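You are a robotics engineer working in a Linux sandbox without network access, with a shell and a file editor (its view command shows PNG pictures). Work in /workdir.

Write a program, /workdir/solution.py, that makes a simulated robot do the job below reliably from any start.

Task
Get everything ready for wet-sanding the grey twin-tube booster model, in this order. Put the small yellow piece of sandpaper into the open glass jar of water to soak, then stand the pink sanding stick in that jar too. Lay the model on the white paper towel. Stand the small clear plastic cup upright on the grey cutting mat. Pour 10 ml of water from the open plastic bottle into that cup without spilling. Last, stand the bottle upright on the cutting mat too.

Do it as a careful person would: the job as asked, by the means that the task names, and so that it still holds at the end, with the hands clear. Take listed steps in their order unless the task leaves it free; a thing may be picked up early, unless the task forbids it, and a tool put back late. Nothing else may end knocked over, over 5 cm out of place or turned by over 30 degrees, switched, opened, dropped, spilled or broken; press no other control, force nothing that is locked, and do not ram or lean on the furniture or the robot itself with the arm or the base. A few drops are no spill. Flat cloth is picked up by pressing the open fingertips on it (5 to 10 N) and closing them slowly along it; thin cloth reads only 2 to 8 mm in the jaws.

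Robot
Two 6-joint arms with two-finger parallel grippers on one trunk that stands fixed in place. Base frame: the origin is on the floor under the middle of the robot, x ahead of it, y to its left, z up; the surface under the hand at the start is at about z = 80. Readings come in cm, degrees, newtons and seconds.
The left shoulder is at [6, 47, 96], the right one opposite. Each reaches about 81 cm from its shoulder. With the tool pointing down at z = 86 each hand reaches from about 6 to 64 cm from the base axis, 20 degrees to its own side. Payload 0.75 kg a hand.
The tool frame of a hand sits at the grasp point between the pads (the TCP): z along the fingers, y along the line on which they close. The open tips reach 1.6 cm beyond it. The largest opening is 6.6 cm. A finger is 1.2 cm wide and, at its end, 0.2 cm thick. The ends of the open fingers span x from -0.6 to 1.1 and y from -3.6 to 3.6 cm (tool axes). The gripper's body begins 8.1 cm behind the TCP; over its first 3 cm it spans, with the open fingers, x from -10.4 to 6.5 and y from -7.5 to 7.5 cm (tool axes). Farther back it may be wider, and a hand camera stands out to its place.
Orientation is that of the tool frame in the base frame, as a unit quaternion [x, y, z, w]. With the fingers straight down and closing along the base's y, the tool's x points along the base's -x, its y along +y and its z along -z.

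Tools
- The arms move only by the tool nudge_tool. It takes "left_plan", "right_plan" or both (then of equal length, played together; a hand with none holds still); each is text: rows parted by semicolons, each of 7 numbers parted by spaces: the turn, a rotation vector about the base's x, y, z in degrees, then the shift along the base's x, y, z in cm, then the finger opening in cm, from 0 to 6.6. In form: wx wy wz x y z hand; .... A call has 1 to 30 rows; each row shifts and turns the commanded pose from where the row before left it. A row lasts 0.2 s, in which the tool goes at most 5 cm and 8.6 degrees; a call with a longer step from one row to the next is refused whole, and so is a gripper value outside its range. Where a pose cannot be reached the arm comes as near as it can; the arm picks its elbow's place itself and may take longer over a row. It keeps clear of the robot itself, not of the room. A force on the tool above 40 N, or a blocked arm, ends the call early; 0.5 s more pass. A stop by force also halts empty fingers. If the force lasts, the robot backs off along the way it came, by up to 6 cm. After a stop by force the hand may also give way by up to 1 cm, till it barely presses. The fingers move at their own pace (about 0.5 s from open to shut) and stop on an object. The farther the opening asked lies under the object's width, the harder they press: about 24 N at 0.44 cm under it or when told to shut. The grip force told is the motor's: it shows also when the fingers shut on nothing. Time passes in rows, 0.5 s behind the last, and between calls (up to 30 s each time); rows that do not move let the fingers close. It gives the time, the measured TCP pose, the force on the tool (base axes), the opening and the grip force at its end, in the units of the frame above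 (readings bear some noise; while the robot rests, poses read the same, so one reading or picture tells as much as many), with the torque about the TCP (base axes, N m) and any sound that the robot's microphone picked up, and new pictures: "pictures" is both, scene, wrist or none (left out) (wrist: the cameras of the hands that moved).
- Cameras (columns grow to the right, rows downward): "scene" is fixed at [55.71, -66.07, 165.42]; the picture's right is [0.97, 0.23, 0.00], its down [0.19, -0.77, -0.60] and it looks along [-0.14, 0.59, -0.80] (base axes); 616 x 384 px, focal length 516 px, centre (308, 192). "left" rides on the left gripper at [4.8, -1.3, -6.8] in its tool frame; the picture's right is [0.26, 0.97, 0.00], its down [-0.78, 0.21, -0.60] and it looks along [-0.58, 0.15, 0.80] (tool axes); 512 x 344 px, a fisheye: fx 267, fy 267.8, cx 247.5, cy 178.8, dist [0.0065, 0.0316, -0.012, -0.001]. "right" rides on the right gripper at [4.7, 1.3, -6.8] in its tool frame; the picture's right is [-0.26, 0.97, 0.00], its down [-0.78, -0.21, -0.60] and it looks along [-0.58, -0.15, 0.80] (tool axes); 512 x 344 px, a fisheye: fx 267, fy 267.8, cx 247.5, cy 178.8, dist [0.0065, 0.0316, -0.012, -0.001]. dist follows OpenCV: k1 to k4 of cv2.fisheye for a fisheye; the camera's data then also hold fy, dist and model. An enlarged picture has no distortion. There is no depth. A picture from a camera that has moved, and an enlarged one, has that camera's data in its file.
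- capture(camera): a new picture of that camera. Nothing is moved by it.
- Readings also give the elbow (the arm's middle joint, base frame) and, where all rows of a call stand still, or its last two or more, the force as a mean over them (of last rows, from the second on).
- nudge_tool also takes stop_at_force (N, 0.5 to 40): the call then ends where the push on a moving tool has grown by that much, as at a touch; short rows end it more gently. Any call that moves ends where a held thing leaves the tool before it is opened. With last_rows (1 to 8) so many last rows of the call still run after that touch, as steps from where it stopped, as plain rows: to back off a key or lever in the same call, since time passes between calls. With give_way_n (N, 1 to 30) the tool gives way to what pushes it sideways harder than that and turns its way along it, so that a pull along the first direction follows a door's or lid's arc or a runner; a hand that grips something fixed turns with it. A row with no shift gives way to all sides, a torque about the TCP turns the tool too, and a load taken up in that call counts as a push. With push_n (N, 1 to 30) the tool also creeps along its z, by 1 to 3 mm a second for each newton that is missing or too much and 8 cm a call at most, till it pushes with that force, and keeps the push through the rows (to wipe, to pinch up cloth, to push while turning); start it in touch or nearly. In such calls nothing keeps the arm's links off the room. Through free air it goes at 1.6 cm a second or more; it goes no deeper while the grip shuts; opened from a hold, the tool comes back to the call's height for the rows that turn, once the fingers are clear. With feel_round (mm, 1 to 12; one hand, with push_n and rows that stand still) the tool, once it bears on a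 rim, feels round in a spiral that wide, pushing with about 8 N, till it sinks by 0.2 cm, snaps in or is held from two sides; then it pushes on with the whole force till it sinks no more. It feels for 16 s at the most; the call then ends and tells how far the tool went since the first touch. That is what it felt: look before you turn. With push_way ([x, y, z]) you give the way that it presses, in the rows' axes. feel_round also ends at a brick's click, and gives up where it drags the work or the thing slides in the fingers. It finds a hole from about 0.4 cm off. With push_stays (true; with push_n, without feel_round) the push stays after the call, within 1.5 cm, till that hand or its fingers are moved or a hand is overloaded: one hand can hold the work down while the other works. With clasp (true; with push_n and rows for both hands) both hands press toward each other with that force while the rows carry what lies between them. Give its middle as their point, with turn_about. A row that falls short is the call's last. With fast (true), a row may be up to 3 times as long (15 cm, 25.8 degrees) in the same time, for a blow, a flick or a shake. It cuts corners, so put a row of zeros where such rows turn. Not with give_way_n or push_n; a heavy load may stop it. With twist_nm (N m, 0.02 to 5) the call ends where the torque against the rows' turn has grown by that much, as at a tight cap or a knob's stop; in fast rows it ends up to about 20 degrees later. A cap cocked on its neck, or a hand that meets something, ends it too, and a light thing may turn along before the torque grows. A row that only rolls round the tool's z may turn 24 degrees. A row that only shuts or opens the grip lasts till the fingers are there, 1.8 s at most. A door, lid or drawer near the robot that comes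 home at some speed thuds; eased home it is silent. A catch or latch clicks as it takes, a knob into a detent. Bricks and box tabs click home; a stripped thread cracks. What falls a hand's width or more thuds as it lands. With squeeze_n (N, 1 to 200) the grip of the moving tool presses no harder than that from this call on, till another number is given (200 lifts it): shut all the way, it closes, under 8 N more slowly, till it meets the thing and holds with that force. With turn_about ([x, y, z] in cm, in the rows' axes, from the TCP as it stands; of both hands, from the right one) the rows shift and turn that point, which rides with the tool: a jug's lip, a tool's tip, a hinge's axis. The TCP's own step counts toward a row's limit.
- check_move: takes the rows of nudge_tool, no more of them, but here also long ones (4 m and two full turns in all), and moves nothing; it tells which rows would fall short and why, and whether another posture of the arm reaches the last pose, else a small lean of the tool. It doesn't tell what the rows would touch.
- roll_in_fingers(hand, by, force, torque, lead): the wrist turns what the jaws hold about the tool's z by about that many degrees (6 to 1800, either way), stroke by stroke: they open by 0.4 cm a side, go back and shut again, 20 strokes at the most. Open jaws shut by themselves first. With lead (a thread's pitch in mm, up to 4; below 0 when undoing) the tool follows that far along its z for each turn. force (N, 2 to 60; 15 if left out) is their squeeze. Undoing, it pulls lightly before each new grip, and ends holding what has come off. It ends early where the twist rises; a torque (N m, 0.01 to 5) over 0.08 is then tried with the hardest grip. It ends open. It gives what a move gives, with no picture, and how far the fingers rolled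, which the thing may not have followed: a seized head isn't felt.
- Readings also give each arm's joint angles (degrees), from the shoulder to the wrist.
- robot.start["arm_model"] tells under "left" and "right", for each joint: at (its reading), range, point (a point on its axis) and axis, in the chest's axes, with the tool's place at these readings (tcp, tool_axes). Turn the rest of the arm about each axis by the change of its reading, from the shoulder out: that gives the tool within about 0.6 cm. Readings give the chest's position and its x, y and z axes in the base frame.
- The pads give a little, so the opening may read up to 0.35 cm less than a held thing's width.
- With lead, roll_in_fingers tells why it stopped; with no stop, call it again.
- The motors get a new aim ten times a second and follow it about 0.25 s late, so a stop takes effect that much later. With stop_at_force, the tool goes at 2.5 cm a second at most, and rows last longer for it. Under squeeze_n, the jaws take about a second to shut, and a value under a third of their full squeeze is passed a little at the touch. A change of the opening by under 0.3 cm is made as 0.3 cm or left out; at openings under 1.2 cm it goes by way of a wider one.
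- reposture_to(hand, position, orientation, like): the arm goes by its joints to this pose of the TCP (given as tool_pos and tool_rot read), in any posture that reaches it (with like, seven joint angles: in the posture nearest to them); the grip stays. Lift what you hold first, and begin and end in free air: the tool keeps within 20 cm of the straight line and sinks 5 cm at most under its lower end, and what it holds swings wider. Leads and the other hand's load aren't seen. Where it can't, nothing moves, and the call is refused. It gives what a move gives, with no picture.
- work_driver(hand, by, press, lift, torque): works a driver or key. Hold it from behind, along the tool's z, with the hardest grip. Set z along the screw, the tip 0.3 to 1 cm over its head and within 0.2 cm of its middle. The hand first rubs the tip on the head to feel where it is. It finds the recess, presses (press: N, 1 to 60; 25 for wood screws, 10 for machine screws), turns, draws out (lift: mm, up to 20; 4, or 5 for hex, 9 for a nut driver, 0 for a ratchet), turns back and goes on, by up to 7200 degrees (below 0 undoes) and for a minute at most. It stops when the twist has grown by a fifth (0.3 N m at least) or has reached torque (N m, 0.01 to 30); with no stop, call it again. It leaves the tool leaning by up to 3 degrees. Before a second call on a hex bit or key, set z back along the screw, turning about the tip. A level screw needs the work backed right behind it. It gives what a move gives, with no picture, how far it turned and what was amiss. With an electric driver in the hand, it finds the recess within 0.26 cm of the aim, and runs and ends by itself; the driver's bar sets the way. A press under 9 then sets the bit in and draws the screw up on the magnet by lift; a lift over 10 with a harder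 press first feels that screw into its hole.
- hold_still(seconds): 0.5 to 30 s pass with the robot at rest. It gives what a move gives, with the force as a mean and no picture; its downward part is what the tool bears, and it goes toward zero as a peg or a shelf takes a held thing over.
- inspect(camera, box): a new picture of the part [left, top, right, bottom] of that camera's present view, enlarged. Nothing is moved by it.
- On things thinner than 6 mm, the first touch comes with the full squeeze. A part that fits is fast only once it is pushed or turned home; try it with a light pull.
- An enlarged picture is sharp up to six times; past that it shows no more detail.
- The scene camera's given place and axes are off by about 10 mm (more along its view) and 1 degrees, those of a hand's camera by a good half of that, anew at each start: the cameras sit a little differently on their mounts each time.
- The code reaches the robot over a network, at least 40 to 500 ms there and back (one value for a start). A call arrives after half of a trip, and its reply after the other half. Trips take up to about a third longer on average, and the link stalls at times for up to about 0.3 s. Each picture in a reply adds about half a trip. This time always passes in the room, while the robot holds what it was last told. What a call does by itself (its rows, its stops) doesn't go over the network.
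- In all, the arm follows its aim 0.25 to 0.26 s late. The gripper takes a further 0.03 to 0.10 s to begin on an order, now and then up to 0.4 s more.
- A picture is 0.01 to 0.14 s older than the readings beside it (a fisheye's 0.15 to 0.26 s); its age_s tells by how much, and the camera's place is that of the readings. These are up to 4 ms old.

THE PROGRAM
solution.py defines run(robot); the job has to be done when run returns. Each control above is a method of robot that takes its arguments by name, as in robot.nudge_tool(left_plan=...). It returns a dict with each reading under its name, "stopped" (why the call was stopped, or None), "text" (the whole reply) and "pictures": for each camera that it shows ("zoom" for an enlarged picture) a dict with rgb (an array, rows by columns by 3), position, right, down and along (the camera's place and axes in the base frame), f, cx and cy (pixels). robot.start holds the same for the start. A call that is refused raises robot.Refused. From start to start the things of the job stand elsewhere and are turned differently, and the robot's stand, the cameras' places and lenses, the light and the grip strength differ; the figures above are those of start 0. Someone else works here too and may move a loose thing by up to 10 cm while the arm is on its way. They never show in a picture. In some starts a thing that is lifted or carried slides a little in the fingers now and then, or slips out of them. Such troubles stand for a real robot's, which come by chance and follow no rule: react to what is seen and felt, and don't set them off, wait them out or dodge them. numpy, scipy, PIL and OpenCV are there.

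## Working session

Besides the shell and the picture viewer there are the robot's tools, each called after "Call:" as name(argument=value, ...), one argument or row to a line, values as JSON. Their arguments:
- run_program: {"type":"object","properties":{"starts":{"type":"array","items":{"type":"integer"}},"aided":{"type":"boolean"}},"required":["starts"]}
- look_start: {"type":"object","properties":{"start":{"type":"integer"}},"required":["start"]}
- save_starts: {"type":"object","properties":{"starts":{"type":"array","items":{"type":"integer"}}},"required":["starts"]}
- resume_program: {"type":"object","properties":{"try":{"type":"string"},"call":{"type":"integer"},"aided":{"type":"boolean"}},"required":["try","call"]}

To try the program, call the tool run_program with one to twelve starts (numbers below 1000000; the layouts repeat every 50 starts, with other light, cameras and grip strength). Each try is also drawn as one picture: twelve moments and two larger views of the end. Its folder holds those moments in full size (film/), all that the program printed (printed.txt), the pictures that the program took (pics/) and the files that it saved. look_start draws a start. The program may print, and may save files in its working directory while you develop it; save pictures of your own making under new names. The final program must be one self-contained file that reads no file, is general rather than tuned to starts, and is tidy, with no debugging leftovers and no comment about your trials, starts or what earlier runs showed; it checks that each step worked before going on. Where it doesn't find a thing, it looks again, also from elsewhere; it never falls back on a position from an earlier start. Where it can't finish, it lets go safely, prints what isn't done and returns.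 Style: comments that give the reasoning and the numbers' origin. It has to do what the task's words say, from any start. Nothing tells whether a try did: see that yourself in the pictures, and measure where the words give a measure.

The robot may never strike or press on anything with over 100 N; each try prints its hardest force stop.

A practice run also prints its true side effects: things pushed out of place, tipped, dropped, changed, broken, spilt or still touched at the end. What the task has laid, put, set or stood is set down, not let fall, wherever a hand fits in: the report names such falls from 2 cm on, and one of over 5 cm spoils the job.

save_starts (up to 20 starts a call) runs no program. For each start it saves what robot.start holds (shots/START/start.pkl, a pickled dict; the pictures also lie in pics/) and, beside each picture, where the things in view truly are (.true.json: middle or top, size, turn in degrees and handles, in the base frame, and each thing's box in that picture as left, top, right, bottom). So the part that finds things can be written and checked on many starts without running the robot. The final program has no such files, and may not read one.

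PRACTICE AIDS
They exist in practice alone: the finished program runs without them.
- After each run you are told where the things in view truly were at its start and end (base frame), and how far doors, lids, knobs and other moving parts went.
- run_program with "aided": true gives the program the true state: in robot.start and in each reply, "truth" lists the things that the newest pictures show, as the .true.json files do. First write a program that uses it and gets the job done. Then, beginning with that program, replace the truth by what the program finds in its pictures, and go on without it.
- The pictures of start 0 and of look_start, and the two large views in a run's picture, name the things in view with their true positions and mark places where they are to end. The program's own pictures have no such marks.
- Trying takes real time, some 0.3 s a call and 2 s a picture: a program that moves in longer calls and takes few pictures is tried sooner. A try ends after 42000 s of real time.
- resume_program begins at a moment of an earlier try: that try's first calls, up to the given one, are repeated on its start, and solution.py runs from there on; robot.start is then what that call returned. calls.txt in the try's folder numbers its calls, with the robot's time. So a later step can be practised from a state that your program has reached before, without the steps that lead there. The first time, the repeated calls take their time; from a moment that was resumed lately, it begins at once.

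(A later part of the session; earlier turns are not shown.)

```bash
cd /workdir; cat src/a_head.py src/c_arm.py
```

```text
"""Get the bench ready for wet-sanding the booster model.

Units are cm, degrees and seconds, in the robot's base frame.
"""
import itertools
from dataclasses import dataclass, replace
from functools import partial

import cv2
import numpy as np
from scipy.ndimage import map_coordinates
from scipy.optimize import least_squares
from scipy.spatial import cKDTree
from scipy.spatial.transform import Rotation


def note(tag, **data):
    pass


TRIES = 4  # how often anything is tried before it is given up


class Trouble(Exception):
    """A step did not work out; the message says what was seen or felt."""


# ---------------------------------------------------------------- geometry

X, Y, UP = np.eye(3)
DOWNWARD = np.diag([-1.0, 1.0, -1.0])  # tool axes with the fingers straight down
TABLE = 80.0                           # given height of the bench
MAT_TOP = TABLE + 0.2


def turn(vector):
    """Rotation matrix (or stack of them) from a rotation vector in degrees."""
    return Rotation.from_rotvec(np.asarray(vector, float), degrees=True).as_matrix()


def turn_vector(matrix):
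    return Rotation.from_matrix(matrix).as_rotvec(degrees=True)


def spin(axis, angle):
    """Rotation about coordinate axis 0, 1 or 2; the angle may be an array."""
    a = np.radians(angle)
    i, j = (axis + 1) % 3, (axis + 2) % 3
    matrix = np.zeros(np.shape(a) + (3, 3))
    matrix[..., axis, axis] = 1
    matrix[..., i, i] = matrix[..., j, j] = np.cos(a)
    matrix[..., j, i] = np.sin(a)
    matrix[..., i, j] = -np.sin(a)
    return matrix


def heading(angle):
    """Level unit vector with that azimuth."""
    return spin(2, angle)[..., 0]


def azimuth(vector):
    return np.degrees(np.arctan2(vector[..., 1], vector[..., 0]))


def wrap(angle, period=360):
    return (angle + period / 2) % period - period / 2


def norm(vector):
    return np.linalg.norm(vector, axis=-1)


def unit(vector):
    return vector / (norm(vector)[..., None] + 1e-12)


def at_height(point, z):
    return np.array([point[0], point[1], z], float)


def leaning(toward, lean, roll=0.0):
    """Tool axes with the fingers leaning from the vertical toward an azimuth."""
    return spin(2, toward) @ spin(1, -np.asarray(lean, float)) @ DOWNWARD @ spin(2, roll)


def circle(radius, z, count=48):
    return heading(np.arange(count) * 360 / count) * radius + UP * z


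def combinations(*choices):
    """One array per choice, together running through all their combinations."""
    return np.array(list(itertools.product(*choices)), float).T


@dataclass
class Pose:
    """A frame, or a stack of frames: origin p and axes R (as columns)."""
    p: np.ndarray
    R: np.ndarray

    def __matmul__(self, other):
        return Pose(self.p + (self.R @ other.p[..., None])[..., 0], self.R @ other.R)

    def __getitem__(self, index):
        return Pose(self.p[index], self.R[index])

    def inverse(self):
        back = np.swapaxes(self.R, -1, -2)
        return Pose(-(back @ self.p[..., None])[..., 0], back)

    def place(self, points):
        """Points given in this frame, in the base frame."""
        return points @ np.swapaxes(self.R, -1, -2) + self.p[..., None, :]

    def shifted(self, shift):
        return Pose(self.p + shift, self.R)

    def backed(self, distance):
        """Drawn back along the fingers."""
        return Pose(self.p - self.R[..., 2] * distance, self.R)

    def toward(self, goal, step=1.0, angle_step=3.0):
        """Poses along the straight line to the goal, both ends included."""
        angle = turn_vector(goal.R @ self.R.T)
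        count = int(max(norm(goal.p - self.p) / step, norm(angle) / angle_step)) + 2
        share = np.linspace(0, 1, count)[:, None]
        return Pose(self.p + share * (goal.p - self.p), turn(share * angle) @ self.R)


def small_pose(six):
    """Pose from a rotation vector and a shift."""
    return Pose(np.array(six[3:6], float), turn(six[:3]))


def flat_pose(x, y, z, yaw=0.0):
    x, y, z, yaw = np.broadcast_arrays(x, y, z, yaw)
    return Pose(np.stack([x, y, z], -1).astype(float), spin(2, yaw))


# ---------------------------------------------------------------- pictures

@dataclass
class View:
    """A picture with its lens and the camera's pose (x right, y down, z along)."""
    rgb: np.ndarray
    pose: Pose
    focal: np.ndarray
    centre: np.ndarray
    fisheye: np.ndarray = None

    @classmethod
    def of(cls, picture):
        axes = np.stack([picture[k] for k in ("right", "down", "along")], 1)
        pose = Pose(np.array(picture["position"], float), Rotation.from_matrix(axes).as_matrix())
        focal = np.array([picture["f"], picture.get("fy", picture["f"])])
        return cls(picture["rgb"].astype(np.float32), pose, focal,
                   np.array([picture["cx"], picture["cy"]]),
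                   picture["dist"] if picture.get("model") == "fisheye" else None)

    @property
    def grey(self):
        return cv2.cvtColor(self.rgb, cv2.COLOR_RGB2GRAY)

    def pixel(self, points):
        return self.project((points - self.pose.p) @ self.pose.R)

    def project(self, local):
        across, depth = local[..., :2], local[..., 2:]
        if self.fisheye is None:
            return across / np.maximum(depth, 1e-3) * self.focal + self.centre
        radius = norm(across)[..., None] + 1e-9
        angle = np.minimum(np.arctan2(radius, depth), 1.6)
        bent = angle * np.polyval([*self.fisheye[::-1], 1], angle ** 2)
        return across / radius * bent * self.focal + self.centre

    def inside(self, pixels, border=3):
        size = np.array(self.rgb.shape[1::-1])
        return ((pixels >= border) & (pixels < size - 1 - border)).all(-1)

    def sample(self, image, points):
        """The image at a 2-d array of 3-d points; 0 outside the picture."""
        pixels = np.clip(self.pixel(points), -9, 9999).astype(np.float32)
        return cv2.remap(image, pixels[..., 0], pixels[..., 1], cv2.INTER_LINEAR)

    def silhouette(self, points):
        """The pixels that a convex body with these points covers."""
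        mask = np.zeros(self.rgb.shape[:2], np.uint8)
        if ((points - self.pose.p) @ self.pose.R[:, 2] > 1).all():
            cv2.fillConvexPoly(mask, cv2.convexHull(self.pixel(points).round().astype(np.int32)), 1)
        return mask > 0

    def without(self, things):
        """The picture with these things blanked out."""
        rgb = self.rgb.copy()
        for thing in things:
            rgb[self.silhouette(thing.points)] = np.nan
        return replace(self, rgb=rgb)


def plane_grid(half_x, half_y, cell):
    """Points of a level grid round the origin, indexed [x, y]."""
    xs, ys = (np.arange(-round(h / cell), round(h / cell) + 1) * cell for h in (half_x, half_y))
    return np.stack(np.meshgrid(xs, ys, [0.0], indexing="ij"), -1)[:, :, 0]


def blur(image, sigma):
    return cv2.GaussianBlur(image, (0, 0), sigma)


def peak(values):
    """Fractional index and height of each row's largest inner value."""
    j = values[:, 1:-1].argmax(1) + 1
    before, top, after = (values[np.arange(len(j)), j + k] for k in (-1, 0, 1))
    return j + np.clip((before - after) / np.minimum(2 * (before - 2 * top + after), -1e-6), -0.5, 0.5), top


def crossings(view, points, normals, tangents):
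    """For points on outlines: pixel, direction across the outline there, pixels per cm that way."""
    pixels = view.pixel(points)
    along = unit(view.pixel(points + 0.02 * tangents) - pixels)
    across = along[:, ::-1] * [1, -1]
    scale = ((view.pixel(points + 0.02 * normals) - pixels) * across).sum(1) / 0.02
    return pixels, across * np.where(scale < 0, -1, 1)[:, None], np.abs(scale)


def profiles(image, pixels, across, offsets, width=1.5):
    """The image across each outline point at these pixel offsets, averaged a little along it."""
    spots = pixels[:, None] + offsets[..., None] * across[:, None]
    along = (across[:, ::-1] * [1, -1])[:, None]
    return sum(map_coordinates(image, np.moveaxis(spots + k * along, -1, 0)[::-1], order=1, mode="nearest")
               for k in (-width, 0, width)) / 3


# ---------------------------------------------------------------- one arm

JOINTS = [0, 1, 3, 4, 5, 6]  # the third of the seven read joints is fixed
WIDE_OPEN = 6.6
TIP = 1.6  # the fingertips' reach beyond the TCP
# A finger's cross-sections, measured on pictures of the hand: tool z, the inner and the outer face
# from the pad's plane, least and greatest x.
FINGER = np.array([[-6, 0.5, 2.8, -3.2, 3.0], [-4, 0.5, 2.5, -2.2, 2.4], [-2, 0.1, 1.7, -1.4, 1.7],
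                   [0, 0.0, 0.9, -0.5, 1.2], [TIP, 0.0, 0.2, 0.0, 0.8]])
# The boxes behind the fingers, likewise: the rail, the block on its side, the camera, the wrist.
HAND_BOXES = [[(-3.3, 3), (-7.5, 7.5), (-10.8, -7)], [(-11.2, -4), (-2.4, 2.4), (-13.7, -9.5)],
              [(4, 6.5), (-2.6, 2.6), (-9.3, -7)], [(-2.6, 2.6), (-2.6, 2.6), (-22, -11)]]
FOREARM_RADIUS = 3.5


def box_points(ranges, spacing=2.0):
    return combinations(*(np.linspace(a, b, int((b - a) / spacing) + 2) for a, b in ranges)).T


def finger_points(opening):
    heights = np.linspace(-6, TIP, 9)
    sections = np.array([np.interp(heights, FINGER[:, 0], column) for column in FINGER.T]).T
    return np.array([(x, side * (opening / 2 + y), z) for z, inner, outer, low, high in sections
                     for side in (-1, 1) for y in (inner, outer) for x in (low, (low + high) / 2, high)])


HAND_POINTS = np.vstack([box_points(box) for box in HAND_BOXES])


class Arm:
    """Kinematics, calibration and motion of one arm.

    Joint angles here are the true ones (reading plus calibrated offset), with the left arm's mirrored
    signs undone: waist, shoulder, elbow, forearm roll, wrist bend, tool roll.
    """

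    def __init__(self, robot, side):
        self.robot, self.side = robot, side
        model = robot.start["arm_model"][side]
        self.outward = 1 if side == "left" else -1
        self.signs = np.array([-self.outward, 1, 1, -self.outward, 1, -self.outward])
        shoulder, elbow, wrist = np.array(model["point"])[[1, 3, 5]]
        self.shoulder = shoulder + np.round(robot.start["chest position"], 1)
        self.lengths = norm(np.diff([shoulder, elbow, wrist, model["tcp"]], axis=0))
        self.crook = np.degrees(np.arccos(unit(elbow - shoulder)[2])) - model["at"][1]
        self.limits = np.array(model["range"])[JOINTS]
        self.offsets = np.zeros(6)  # true joint angles less their readings
        self.mount = np.zeros(6)    # the hand camera's true pose in its given one
        self.extra_lead = np.zeros((2, 6))  # learnt on the way, see leads()
        self.opening = WIDE_OPEN
        self.held = None            # the thing in the fingers, posed in the tool frame
        self.read(robot.start)
        self.aim = self.q - self.offsets
        self.lens = View.of(robot.start["pictures"][side])
        self.camera = self.read_pose.inverse() @ self.lens.pose  # in the tool frame
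        self.unhidden = np.ones(self.lens.rgb.shape[:2], np.uint8)  # the pixels that open fingers leave free
        fingers = finger_points(WIDE_OPEN)
        for finger in (fingers[fingers[:, 1] < 0], fingers[fingers[:, 1] > 0]):
            pixels = self.lens.pixel(self.read_pose.place(finger)).round().astype(np.int32)
            cv2.fillConvexPoly(self.unhidden, cv2.convexHull(pixels), 0)

    # -- kinematics

    def links(self, q):
        """Elbow, wrist and tool pose for joint angles (or a stack of them)."""
        waist = spin(2, q[..., 0])
        upper, fore = waist @ spin(1, q[..., 1] + self.crook), waist @ spin(1, q[..., 1] + q[..., 2])
        axes = fore @ spin(2, q[..., 3]) @ spin(1, q[..., 4]) @ spin(2, q[..., 5])
        elbow = self.shoulder + self.lengths[0] * upper[..., 2]
        wrist = elbow + self.lengths[1] * fore[..., 2]
        return elbow, wrist, Pose(wrist + self.lengths[2] * axes[..., 2], axes)

    def tool(self, q):
        return self.links(q)[2]

    def solve(self, pose):
        """Joint angles for a tool pose (or a stack), elbow up and wrist bend positive; NaN out of reach."""
        upper, fore, hand = self.lengths
        wrist = pose.p - hand * pose.R[..., 2] - self.shoulder
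        cosine = (norm(wrist) ** 2 - upper ** 2 - fore ** 2) / (2 * upper * fore)
        bend = np.arccos(np.where(np.abs(cosine) <= 1, cosine, np.nan))
        rise = (np.arctan2(norm(wrist[..., :2]), wrist[..., 2])
                - np.arctan2(fore * np.sin(bend), upper + fore * np.cos(bend)))
        waist, pitch, shoulder = azimuth(wrist), np.degrees(rise + bend), np.degrees(rise) - self.crook
        rest = np.swapaxes(spin(2, waist) @ spin(1, pitch), -1, -2) @ pose.R
        return np.stack([waist, shoulder, pitch - shoulder, azimuth(rest[..., 2]),
                         np.degrees(np.arccos(np.clip(rest[..., 2, 2], -1, 1))),
                         np.degrees(np.arctan2(rest[..., 2, 1], -rest[..., 2, 0]))], -1)

    def ease(self, q):
        """Degrees to the nearest joint limit, stretched elbow or straight wrist; below 0 is no use.

        Near the last two, small tool moves need big joint moves and friction reads as a large force.
        A limit does no harm till it is met, so the way to it counts half, less 5 degrees for leads and trims.
        """
        read = q - self.offsets
        room = (np.minimum(read - self.limits[:, 0], self.limits[:, 1] - read).min(-1) - 5) / 2
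        return np.nan_to_num(np.minimum(room, np.minimum(q[..., 2] - self.crook - 26, q[..., 4] - 11)), nan=-99)

    def body(self, q):
        """Points on the hand behind the fingers and on the forearm's underside and flanks."""
        elbow, wrist, tool = self.links(q)
        spine = elbow[..., None, :] + np.linspace(0.2, 1, 9)[:, None] * (wrist - elbow)[..., None, :]
        aside = unit(np.cross(wrist - elbow, UP))[..., None, :]
        return np.concatenate([tool.place(HAND_POINTS)]
                              + [spine + FOREARM_RADIUS * way for way in (aside, -aside, -UP)], -2)

    def outline(self, q):
        """Points on hand, fingers, forearm and load, for one posture or a stack."""
        tool = self.tool(q)
        parts = [self.body(q), tool.place(finger_points(WIDE_OPEN))]
        return np.concatenate(parts + ([tool.place(self.held.points)] if self.held else []), -2)

    def sees(self, poses, points):
        """For each tool pose, the share of the points that its camera would show."""
        pixels = self.lens.project((poses @ self.camera).inverse().place(points))
        return cv2.remap(self.unhidden, pixels.astype(np.float32), None, cv2.INTER_NEAREST).mean(1)

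    # -- readings

    def read(self, reply):
        self.read_q = np.array(reply[self.side + "_joint angles"])[JOINTS] * self.signs
        self.read_pose = Pose(np.array(reply[self.side + "_tool_pos"]),
                              Rotation.from_quat(reply[self.side + "_tool_rot"]).as_matrix())
        self.width = reply[self.side + "_gripper_width"]

    def correction(self, read_q, offsets):
        """The rigid move from where the hand is read to where it truly is."""
        return self.tool(read_q + offsets) @ self.tool(read_q).inverse()

    @property
    def pose(self):
        return self.correction(self.read_q, self.offsets) @ self.read_pose

    @property
    def hold(self):
        """The tool's pose in the frame of the thing that it holds."""
        return self.held.pose.inverse()

    @property
    def load(self):
        """The held thing, posed in the base frame."""
        return self.held.at(self.pose @ self.held.pose)

    @property
    def q(self):
        """True joint angles. They are read to 0.1 degrees only; the finer tool position trims them."""
        trim = np.linalg.lstsq(self.jacobian(self.read_q)[:3], self.read_pose.p - self.tool(self.read_q).p,
                               rcond=None)[0]
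        return self.read_q + self.offsets + trim

    def jacobian(self, q):
        """Tool shift (cm) and turn (degrees) for one degree of each joint."""
        here, there = self.tool(q), self.tool(q + 0.01 * np.eye(6))
        return np.hstack([there.p - here.p, turn_vector(there.R @ here.R.T)]).T / 0.01

    def true_view(self, view, read_q=None):
        """A picture of the hand camera, posed as the calibration says."""
        correction = self.correction(self.read_q if read_q is None else read_q, self.offsets)
        return replace(view, pose=correction @ view.pose @ small_pose(self.mount))

    # -- motion

    def send(self, aims, **options):
        """Play these joint aims, one a row, as the tool steps that nudge_tool takes."""
        poses = self.tool(np.vstack([self.aim, aims]))
        rows = []
        for k in range(len(aims)):
            step = np.r_[turn_vector(poses.R[k + 1] @ poses.R[k].T), poses.p[k + 1] - poses.p[k]]
            parts = int(max(norm(step[:3]) / 8.4, norm(step[3:]) / 4.9)) + 1  # a row's limits
            rows += [" ".join(f"{v:.4f}" for v in (*step / parts, self.opening))] * parts
        calls = -(-len(rows) // 30)
        for chunk in np.array_split(rows, calls):
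            reply = self.robot.nudge_tool(**{self.side + "_plan": "; ".join(chunk)}, **options)
            self.read(reply)
            if reply["stopped"]:
                self.aim = self.q - self.offsets
                raise Trouble(f"the {self.side} arm was stopped: {reply['stopped']}")
        self.aim = aims[-1]
        return reply

    def leads(self, q):
        """How far the aim must lead each joint to move it down (first row) or up its scale.

        Measured over many moves. Friction grows with the load, so lifting the shoulder takes a lead in
        proportion to the hand's reach, while in lowering it friction and weight cancel.
        """
        _, wrist, tool = self.links(q)
        reach = norm(((wrist + tool.p) / 2 - self.shoulder)[:2])
        return self.extra_lead + [[-0.2, -0.053 * reach, -1.05, -0.25, -0.3, -0.25],
                                  [0.2, 0.0, 0.25, 0.25, 0.25, 0.25]]

    def follow(self, path, pace=1.0, free=True, **options):
        """Move along a path of joint angles, leading each joint by its dead band.

        At pace 1 a row goes 3 cm or 6 degrees. In free air the miss at the end corrects the leads, but by
        no more than friction varies: a hand that was held up would wind them up without end.
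        """
        start, each = self.q, np.arange(6)
        path = np.vstack([start, path[1:]])
        shifts = norm(np.diff(self.tool(path).p, axis=0))
        clock = np.r_[0, np.cumsum(np.maximum(shifts / 3, np.abs(np.diff(path, axis=0)).max(1) / 6) + 1e-6)]
        # Set off and arrive gently, so that water does not slop and nothing overshoots.
        share = np.linspace(0, 1, int(1.4 * clock[-1] / pace) + 2)
        share -= 0.1 * np.sin(2 * np.pi * share)
        wanted = np.stack([np.interp(share * clock[-1], clock, joint) for joint in path.T], 1)
        lead, stuck, aims = self.aim - (start - self.offsets), start, []
        moved, rising = np.zeros(6, bool), np.zeros(6, int)
        for q in wanted[1:]:
            moves = np.abs(q - stuck) > 0.05
            moved, rising = moved | moves, np.where(moves, q > stuck, rising)
            stuck = np.where(moves, q, stuck)
            aims.append(q - self.offsets + np.where(moved, self.leads(q)[rising, each], lead))
        reply = self.send(np.array(aims), **options)
        if free:
            self.extra_lead[rising, each] += 0.5 * np.clip(wanted[-1] - self.q, -1.0, 1.0) * moved
            self.extra_lead = np.clip(self.extra_lead, -0.7, 0.7)
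        return reply

    def line(self, goal, pace=1.0, **options):
        """Move the tool straight to a pose."""
        path = self.solve(self.pose.toward(goal))
        if np.isnan(path).any() or np.abs(np.diff(path, axis=0)).max() > 25:
            raise Trouble(f"the {self.side} arm cannot go straight on from here")
        return self.follow(path, pace, **options)

    def settle(self, goal, within=0.1, tries=6):
        """Trim the tool onto a pose that it is already near; the miss that remains is returned."""
        for _ in range(tries):
            if norm(goal.p - self.pose.p) < within and norm(turn_vector(goal.R @ self.pose.R.T)) < 12 * within:
                break
            self.line(goal)
        return norm(goal.p - self.pose.p)

    def grip(self, opening, rows=3, **options):
        self.opening = opening
        self.send(np.tile(self.aim, (rows, 1)), **options)
        return self.width

    def reposture(self, q):
        """Go to a posture by the joints. That also makes the commanded pose known exactly."""
        aim = q - self.offsets
        goal = self.tool(aim)
        like = np.zeros(7)
        like[JOINTS] = aim * self.signs
        try:
            self.read(self.robot.reposture_to(hand=self.side, position=goal.p.tolist(), like=like.tolist(),
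                                              orientation=Rotation.from_matrix(goal.R).as_quat().tolist()))
        except self.robot.Refused as refusal:
            raise Trouble(f"the {self.side} arm cannot change its posture: {refusal}") from refusal
        self.aim = aim

    def rest(self, **options):
        """Let the arm come to rest, as a picture lags the readings."""
        return self.send(self.aim[None], **options)

    def picture(self):
        return View.of(self.rest(pictures="wrist")["pictures"][self.side])
```

```bash
cd /workdir; cat src/d_sight.py src/e_things.py
```

```text
# ---------------------------------------------------------------- outlines in pictures

# Mixes of log red, green and blue. Their change across an edge depends neither on the light's colour nor
# on its strength.
LIGHT = np.array([1, 1, 1]) / 3
TINT = np.array([-1, 0.5, 0.5])  # water is blue-green, most of all at its edge
YELLOW = np.array([1, 0, -1])
PINK = np.array([1, -2, 1])


def channel(view, colour, sigma):
    return blur(np.log(view.rgb + 8) @ colour.astype(np.float32), max(sigma, 0.6))


def soften(change):
    return change / np.sqrt(1 + change * change)


def without_blue(view):
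    """The picture with all that is deep blue blanked out, as the bottle's ring and cap would pass for water."""
    blue = channel(view, -YELLOW, 0)
    return replace(view, rgb=np.where((blue > np.nanmedian(blue) + 0.6)[..., None], np.nan, view.rgb))


@dataclass
class Edge:
    """Points on an outline, their outward normals, and the colour change that counts as clear there.

    A "step" has more of the colour inside than outside, a "faint" one just that much more, a "line" of some
    width more than on both sides, and "any" is a step of either sign. Two weights are for the light bench and
    for the dark mat behind it. With a thickness, the face toward the camera is meant. An edge of a round thing
    is given as it looks from the thing's x.
    """
    points: np.ndarray
    normals: np.ndarray
    colour: np.ndarray
    style: str = "step"
    weight: tuple = 1.0
    width: float = 0.0
    thickness: float = 0.0
    round: bool = False

    def agreement(self, view, poses, gap):
        """From -1 to 1 for each pose: how well the picture shows this edge, sampled that far (cm) to either side."""
        local = view.pose.inverse() @ poses
        if self.round:
            local = local @ flat_pose(0, 0, 0, azimuth(local.inverse().p))
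        sight = local[len(poses.p) // 2].inverse().p - self.points
        points = self.points + np.outer(np.sign(sight[:, 2]), UP) * self.thickness / 2
        across, along = self.normals, np.cross(self.normals, UP)
        if self.style in ("line", "any"):  # these look the same from the side as from above
            across = unit(np.cross(along, sight))
        across, along = (gap + self.width / 2) * across, 2 * gap * along
        more = {"line": [0 * across], "any": [along - across, along + across]}
        stencil = [-across, across] + more.get(self.style, [])
        image = channel(view, self.colour, 0.6 * gap * view.focal[0] / np.median(norm(local.place(points[:1]))))
        answers = []
        for some in np.array_split(np.arange(len(poses.p)), 1 + len(poses.p) // 4000):
            pixels = np.clip(view.project(local[some].place(np.vstack(points + np.array(stencil)))), -9, 9999)
            values = cv2.remap(image, pixels.astype(np.float32), None, cv2.INTER_LINEAR, borderValue=np.nan)
            answers.append(np.nan_to_num(self.answer(*np.split(values, len(stencil), 1))).mean(1))
        return np.concatenate(answers)

    def answer(self, inner, outer, *more):
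        step = inner - outer
        if self.style == "faint":
            return step * np.exp((1 - step * step) / 2)
        if self.style == "line":
            return (soften(more[0] - inner) + soften(more[0] - outer)) / 2
        if self.style == "any":  # a true edge changes across and not along; texture does both
            return soften(np.abs(step + more[0] - more[1]) / 2 - np.abs(inner + outer - more[0] - more[1]) / 2)
        return soften(step)


def ring_edge(radius, z, *args, angles=range(0, 360, 12), **options):
    outward = heading(np.array(angles))
    return Edge(radius * outward + np.multiply.outer(z, UP), outward, *args, round=True, **options)


def side_edges(x, y, z, count, *args, **options):
    """The two edges at y and -y, each reaching from -x to x."""
    along, side = combinations(np.linspace(-x, x, count), (-1, 1))
    return Edge(np.c_[along, side * y, np.full(len(side), z)], np.outer(side, Y), *args, **options)


def end_edges(*args, **options):
    edge = side_edges(*args, **options)
    return replace(edge, points=edge.points[:, [1, 0, 2]], normals=edge.normals[:, [1, 0, 2]])


def box_outline(length, width, z, *args, **options):
    return [side_edges(0.45 * length, width / 2, z, 10, *args, **options),
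            end_edges(0.3 * width, length / 2, z, 4, *args, weight=0.6, **options)]


def water_outline(radius, z, **options):
    return [ring_edge(radius, z, TINT / 0.03, **options), ring_edge(radius, z, -LIGHT / 0.08, weight=0.6, **options)]


def evidence(views, outline, poses, gap):
    """How well the views show the outline at each pose. One view gives about 0 by chance and 1 at best.

    They add up as squares, so one clear view counts for more than several vague ones. Of the views from one
    place only the best counts.
    """
    scores, middles = {}, poses.place(outline[0].points.mean(0)[None])[:, 0]
    weights = np.array([np.broadcast_to(edge.weight, 2) for edge in outline])
    for view in views:
        best = scores.setdefault(tuple(view.pose.p.round(1)), np.zeros(len(middles)))
        shown = view.inside(view.pixel(middles), -40)
        if shown.any():
            parts = [edge.agreement(view, poses[shown], gap) for edge in outline]
            best[shown] = np.maximum(best[shown], ((weights / weights.sum(0)).T @ parts).max(0))
    return np.sqrt(sum((score ** 2 for score in scores.values()), np.zeros(len(middles))))


def fit_outline(views, outline, place, tried, steps, gaps, peaks=1):
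    """The numbers for which place(*numbers) fits the outline best, and the evidence there.

    From the best few of the tried numbers it climbs on ever finer grids. The steps are the changes of each
    number that move the outline by about a centimetre.
    """
    tried, steps, found = np.atleast_2d(np.array(tried, float)), np.array(steps, float), []
    pattern = combinations(*[(-2, -1, 0, 1, 2) if step else (0,) for step in steps]).T
    worth = evidence(views, outline, place(*tried.T), gaps[0])
    for _ in range(peaks):
        best = tried[worth.argmax()]
        worth[(np.abs(tried - best) <= 2 * steps).all(1)] = -1
        for gap in gaps:
            for _ in range(3):
                near = best + pattern * steps * 0.6 * gap
                scores = evidence(views, outline, place(*near.T), gap)
                k = (scores - 1e-4 * norm(pattern)).argmax()
                best = near[k]
                if np.abs(pattern[k]).max() < 2:
                    break
        found.append((best, scores[k]))
    return max(found, key=lambda item: item[1])


# ---------------------------------------------------------------- the things

@dataclass
class Thing:
    """A box, or a round thing with that profile (heights, radii). Its frame is at the middle of its foot."""
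    name: str
    size: tuple
    profile: tuple = None
    outline: list = None
    sure: float = 0.45  # the evidence for its outline from which on it counts as seen
    pose: Pose = None

    def at(self, pose):
        return replace(self, pose=pose)

    @property
    def height(self):
        return self.size[2]

    @property
    def middle(self):
        return self.pose.p + self.pose.R[:, 2] * self.height / 2

    def sight(self, view):
        """The direction in which a camera sees its outline."""
        return unit(self.pose.place(self.outline[0].points).mean(0) - view.pose.p)

    @property
    def turning(self):
        """The turn that moves its outline by about a centimetre; 0 if it is round."""
        return 0 if self.profile else np.degrees(2.4 / self.size[0])

    def distance(self, points):
        half = np.array(self.size) / 2
        local = np.abs((points - self.middle) @ self.pose.R)
        beyond = (np.stack([norm(local[..., :2]), local[..., 2]], -1) - half[1:]) if self.profile else local - half
        return norm(np.maximum(beyond, 0)) + np.minimum(beyond.max(-1), 0)

    @property
    def points(self):
        """Points all over it, in the frame that its pose is given in."""
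        length, width, height = self.size
        if self.profile:
            heights = np.linspace(0, height, int(height / 2) + 2)
            local = np.vstack([np.zeros(3)] + [circle(np.interp(z, *self.profile), z, 10) for z in heights])
        else:
            local = box_points([(-length / 2, length / 2), (-width / 2, width / 2), (0, height)])
        return self.pose.place(local)

    def strayed(self, other):
        """How far its farthest point lies from where the other sighting has it."""
        return norm(self.points - other.points).max()


# All sizes were measured on the things themselves. The colour changes that count as clear are about a third
# of those that they show against the bench.
JAR_FLOOR = 0.45    # thickness
JAR_WATER = 3.9
TUBE_RADIUS = 1.5
TUBE_OFFSET = 2.22  # from the model's middle line to either tube's axis
TUBE_HEIGHT = 1.6   # of the axes; one end rests on its wider skirt
RING = np.array([0, 0, 15.2])  # middle of the blue ring that the cap left on the bottle's neck
LIP = np.array([1.3, 0, 16.3])  # where water leaves a bottle that is tilted toward its x
LABEL_TOP = 9.8
CUP_INSIDE = ((0, 3.8), (1.44, 2.15))  # heights and inner radii


def cup_outline(level):
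    """Of the water in the cup the far edge shows best. The wall shows as a dark line, inside the rim at the sides
    and under it in front. Against the mat the rim itself is a light line.
    """
    front = np.arange(-120, 121, 10)
    return water_outline(np.interp(level, *CUP_INSIDE), level, angles=range(80, 281, 10)) + [
        ring_edge(2.12, np.interp(np.abs(front), (25, 80), (3.15, 3.77)), -LIGHT / 0.12, "line", (1.6, 0.5), 0.2,
                  angles=front),
        ring_edge(2.32, 3.8, LIGHT / 0.12, "line", (0, 2.2), 0.12)]


PAPER = Thing("sandpaper", (4.8, 3.3, 0.5), None, box_outline(4.8, 3.3, 0.15, YELLOW / 0.35), 0.55)
FOLDED_PAPER = Thing(PAPER.name, (4.8, 2.4, 1.0), None, box_outline(4.8, 1.9, 0.4, YELLOW / 0.35), 0.4)
STICK = Thing("sanding stick", (14.0, 1.9, 0.8), None, box_outline(14.0, 1.9, 0.4, PINK / 0.1, thickness=0.8), 0.5)
# The towel is always a tenth lighter than the bench and a hundredth greener; most other edges are far stronger.
TOWEL = Thing("paper towel", (28.0, 15.5, 0.3), None, box_outline(28.0, 15.5, 0.1, LIGHT / 0.09, "faint")
              + box_outline(28.0, 15.5, 0.1, -PINK / 0.02, "faint"), 0.45)
# Seen somewhat from the side, as it always is, a tube looks a little wider than it is. The gap is in shadow.
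# On the towel the tubes hardly differ in lightness from their own shadow, but they are bluer.
MODEL = Thing("model", (22.2, 7.5, 3.3), None, [
    side_edges(9.5, TUBE_OFFSET + 1.04 * TUBE_RADIUS, TUBE_HEIGHT, 10, LIGHT / 0.12, "any", (0.4, 1)),
    side_edges(9.5, TUBE_OFFSET + 1.04 * TUBE_RADIUS, TUBE_HEIGHT, 10, -YELLOW / 0.02, weight=(1, 0.3)),
    side_edges(9.5, TUBE_OFFSET - 1.04 * TUBE_RADIUS, TUBE_HEIGHT, 10, -LIGHT / 0.25, weight=(0.7, 1.5)),
    side_edges(9.5, TUBE_OFFSET - 1.04 * TUBE_RADIUS, TUBE_HEIGHT, 10, YELLOW / 0.02, weight=(0.7, 0.3)),
    end_edges(TUBE_OFFSET, 11.1, TUBE_HEIGHT + 1.4, 2, LIGHT / 0.2, "any", (0.3, 0.6)),
    end_edges(TUBE_OFFSET, 11.1, TUBE_HEIGHT + 1.4, 2, -YELLOW / 0.02, weight=(0.4, 0.1))], 0.48)
JAR = Thing("jar", (6.0, 6.0, 7.4), ((0, 6.1, 6.6, 7.4), (3.0, 3.0, 2.75, 2.75)),
            water_outline(2.8, JAR_WATER) + [ring_edge(2.62, 7.35, TINT / 0.015, "line", 0.6, 0.3)], 0.5)
CUP = Thing("cup", (4.6, 4.6, 3.8), ((0, 3.8), (1.6, 2.3)), cup_outline(1.27), 0.45)  # it has some water in it already
BOTTLE = Thing("bottle", (6.2, 6.2, 16.3), ((0, 10.5, 14.5, 16.3), (3.1, 3.1, 1.4, 1.4)),
               [ring_edge(1.5, RING[2], -YELLOW / 0.25, "line", width=0.4)], 0.5)
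ARM_BASE = Thing("arm base", (20.0, 20.0, 20.0), ((0, 20), (10, 10)))
STAND = Thing("robot's stand", (60.0, 120.0, 3.4), pose=flat_pose(-10.7, 0, TABLE))  # it is higher than the bench


def paper_in_water(view, jar):
    """The points in the jar at which a picture from above shows sandpaper, and whether it has sunk.

    Dry it is about 1.0 yellower than the bench, under the blue-green water only 0.45. Its gritty side is 0.9
    darker than the bench, the water 0.3.
    """
    grid = jar.pose.p + 1.5 * UP + plane_grid(2.6, 2.6, 0.2)
    yellow, light = channel(view, YELLOW, 1.5), channel(view, LIGHT, 1.5)
    yellow = view.sample(yellow - np.median(yellow), grid)
    dark = view.sample(np.percentile(light, 80) - light, grid) * (view.sample(view.grey, grid) > FINGER_GREY)
    paper = ((yellow > 0.27) | (dark > 0.75)) & (jar.distance(grid) < -0.4)
    return grid[paper], (paper & (yellow > 0.68)).sum() < 0.3 * paper.sum()


def cup_content(view, cup):
    """The cup's level and its millilitres, from the far half of the water's edge, and how clear that is (0 to 1).

    What is blanked out of the picture is passed over, as long as a third of that edge is left.
    """
    levels = np.arange(0.6, 3.5, 0.02)
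    outward = heading(azimuth(cup.pose.p - view.pose.p) + np.arange(-70, 71, 4))
    edge = cup.pose.p + np.interp(levels, *CUP_INSIDE)[:, None, None] * outward + levels[:, None, None] * UP
    tint = channel(without_blue(view), TINT / 0.03, 0.05 * view.focal[0] / norm(cup.middle - view.pose.p))
    steps = view.sample(tint, edge - 0.09 * outward) - view.sample(tint, edge + 0.09 * outward)
    shown = np.isfinite(steps) & view.inside(view.pixel(edge), 12)
    score = np.where(shown, soften(steps), 0).sum(1) / np.maximum(shown.sum(1), len(outward) / 3)
    # The score's top is flat and grainy, so its middle is taken.
    weight = np.maximum(score - 0.7 * score.max(), 1e-9) * (np.abs(levels - levels[score.argmax()]) < 0.35)
    level = weight @ levels / weight.sum()
    bottom, top = np.interp([0, level], *CUP_INSIDE)
    return level, np.pi * level * (bottom ** 2 + bottom * top + top ** 2) / 3, score.max()
```

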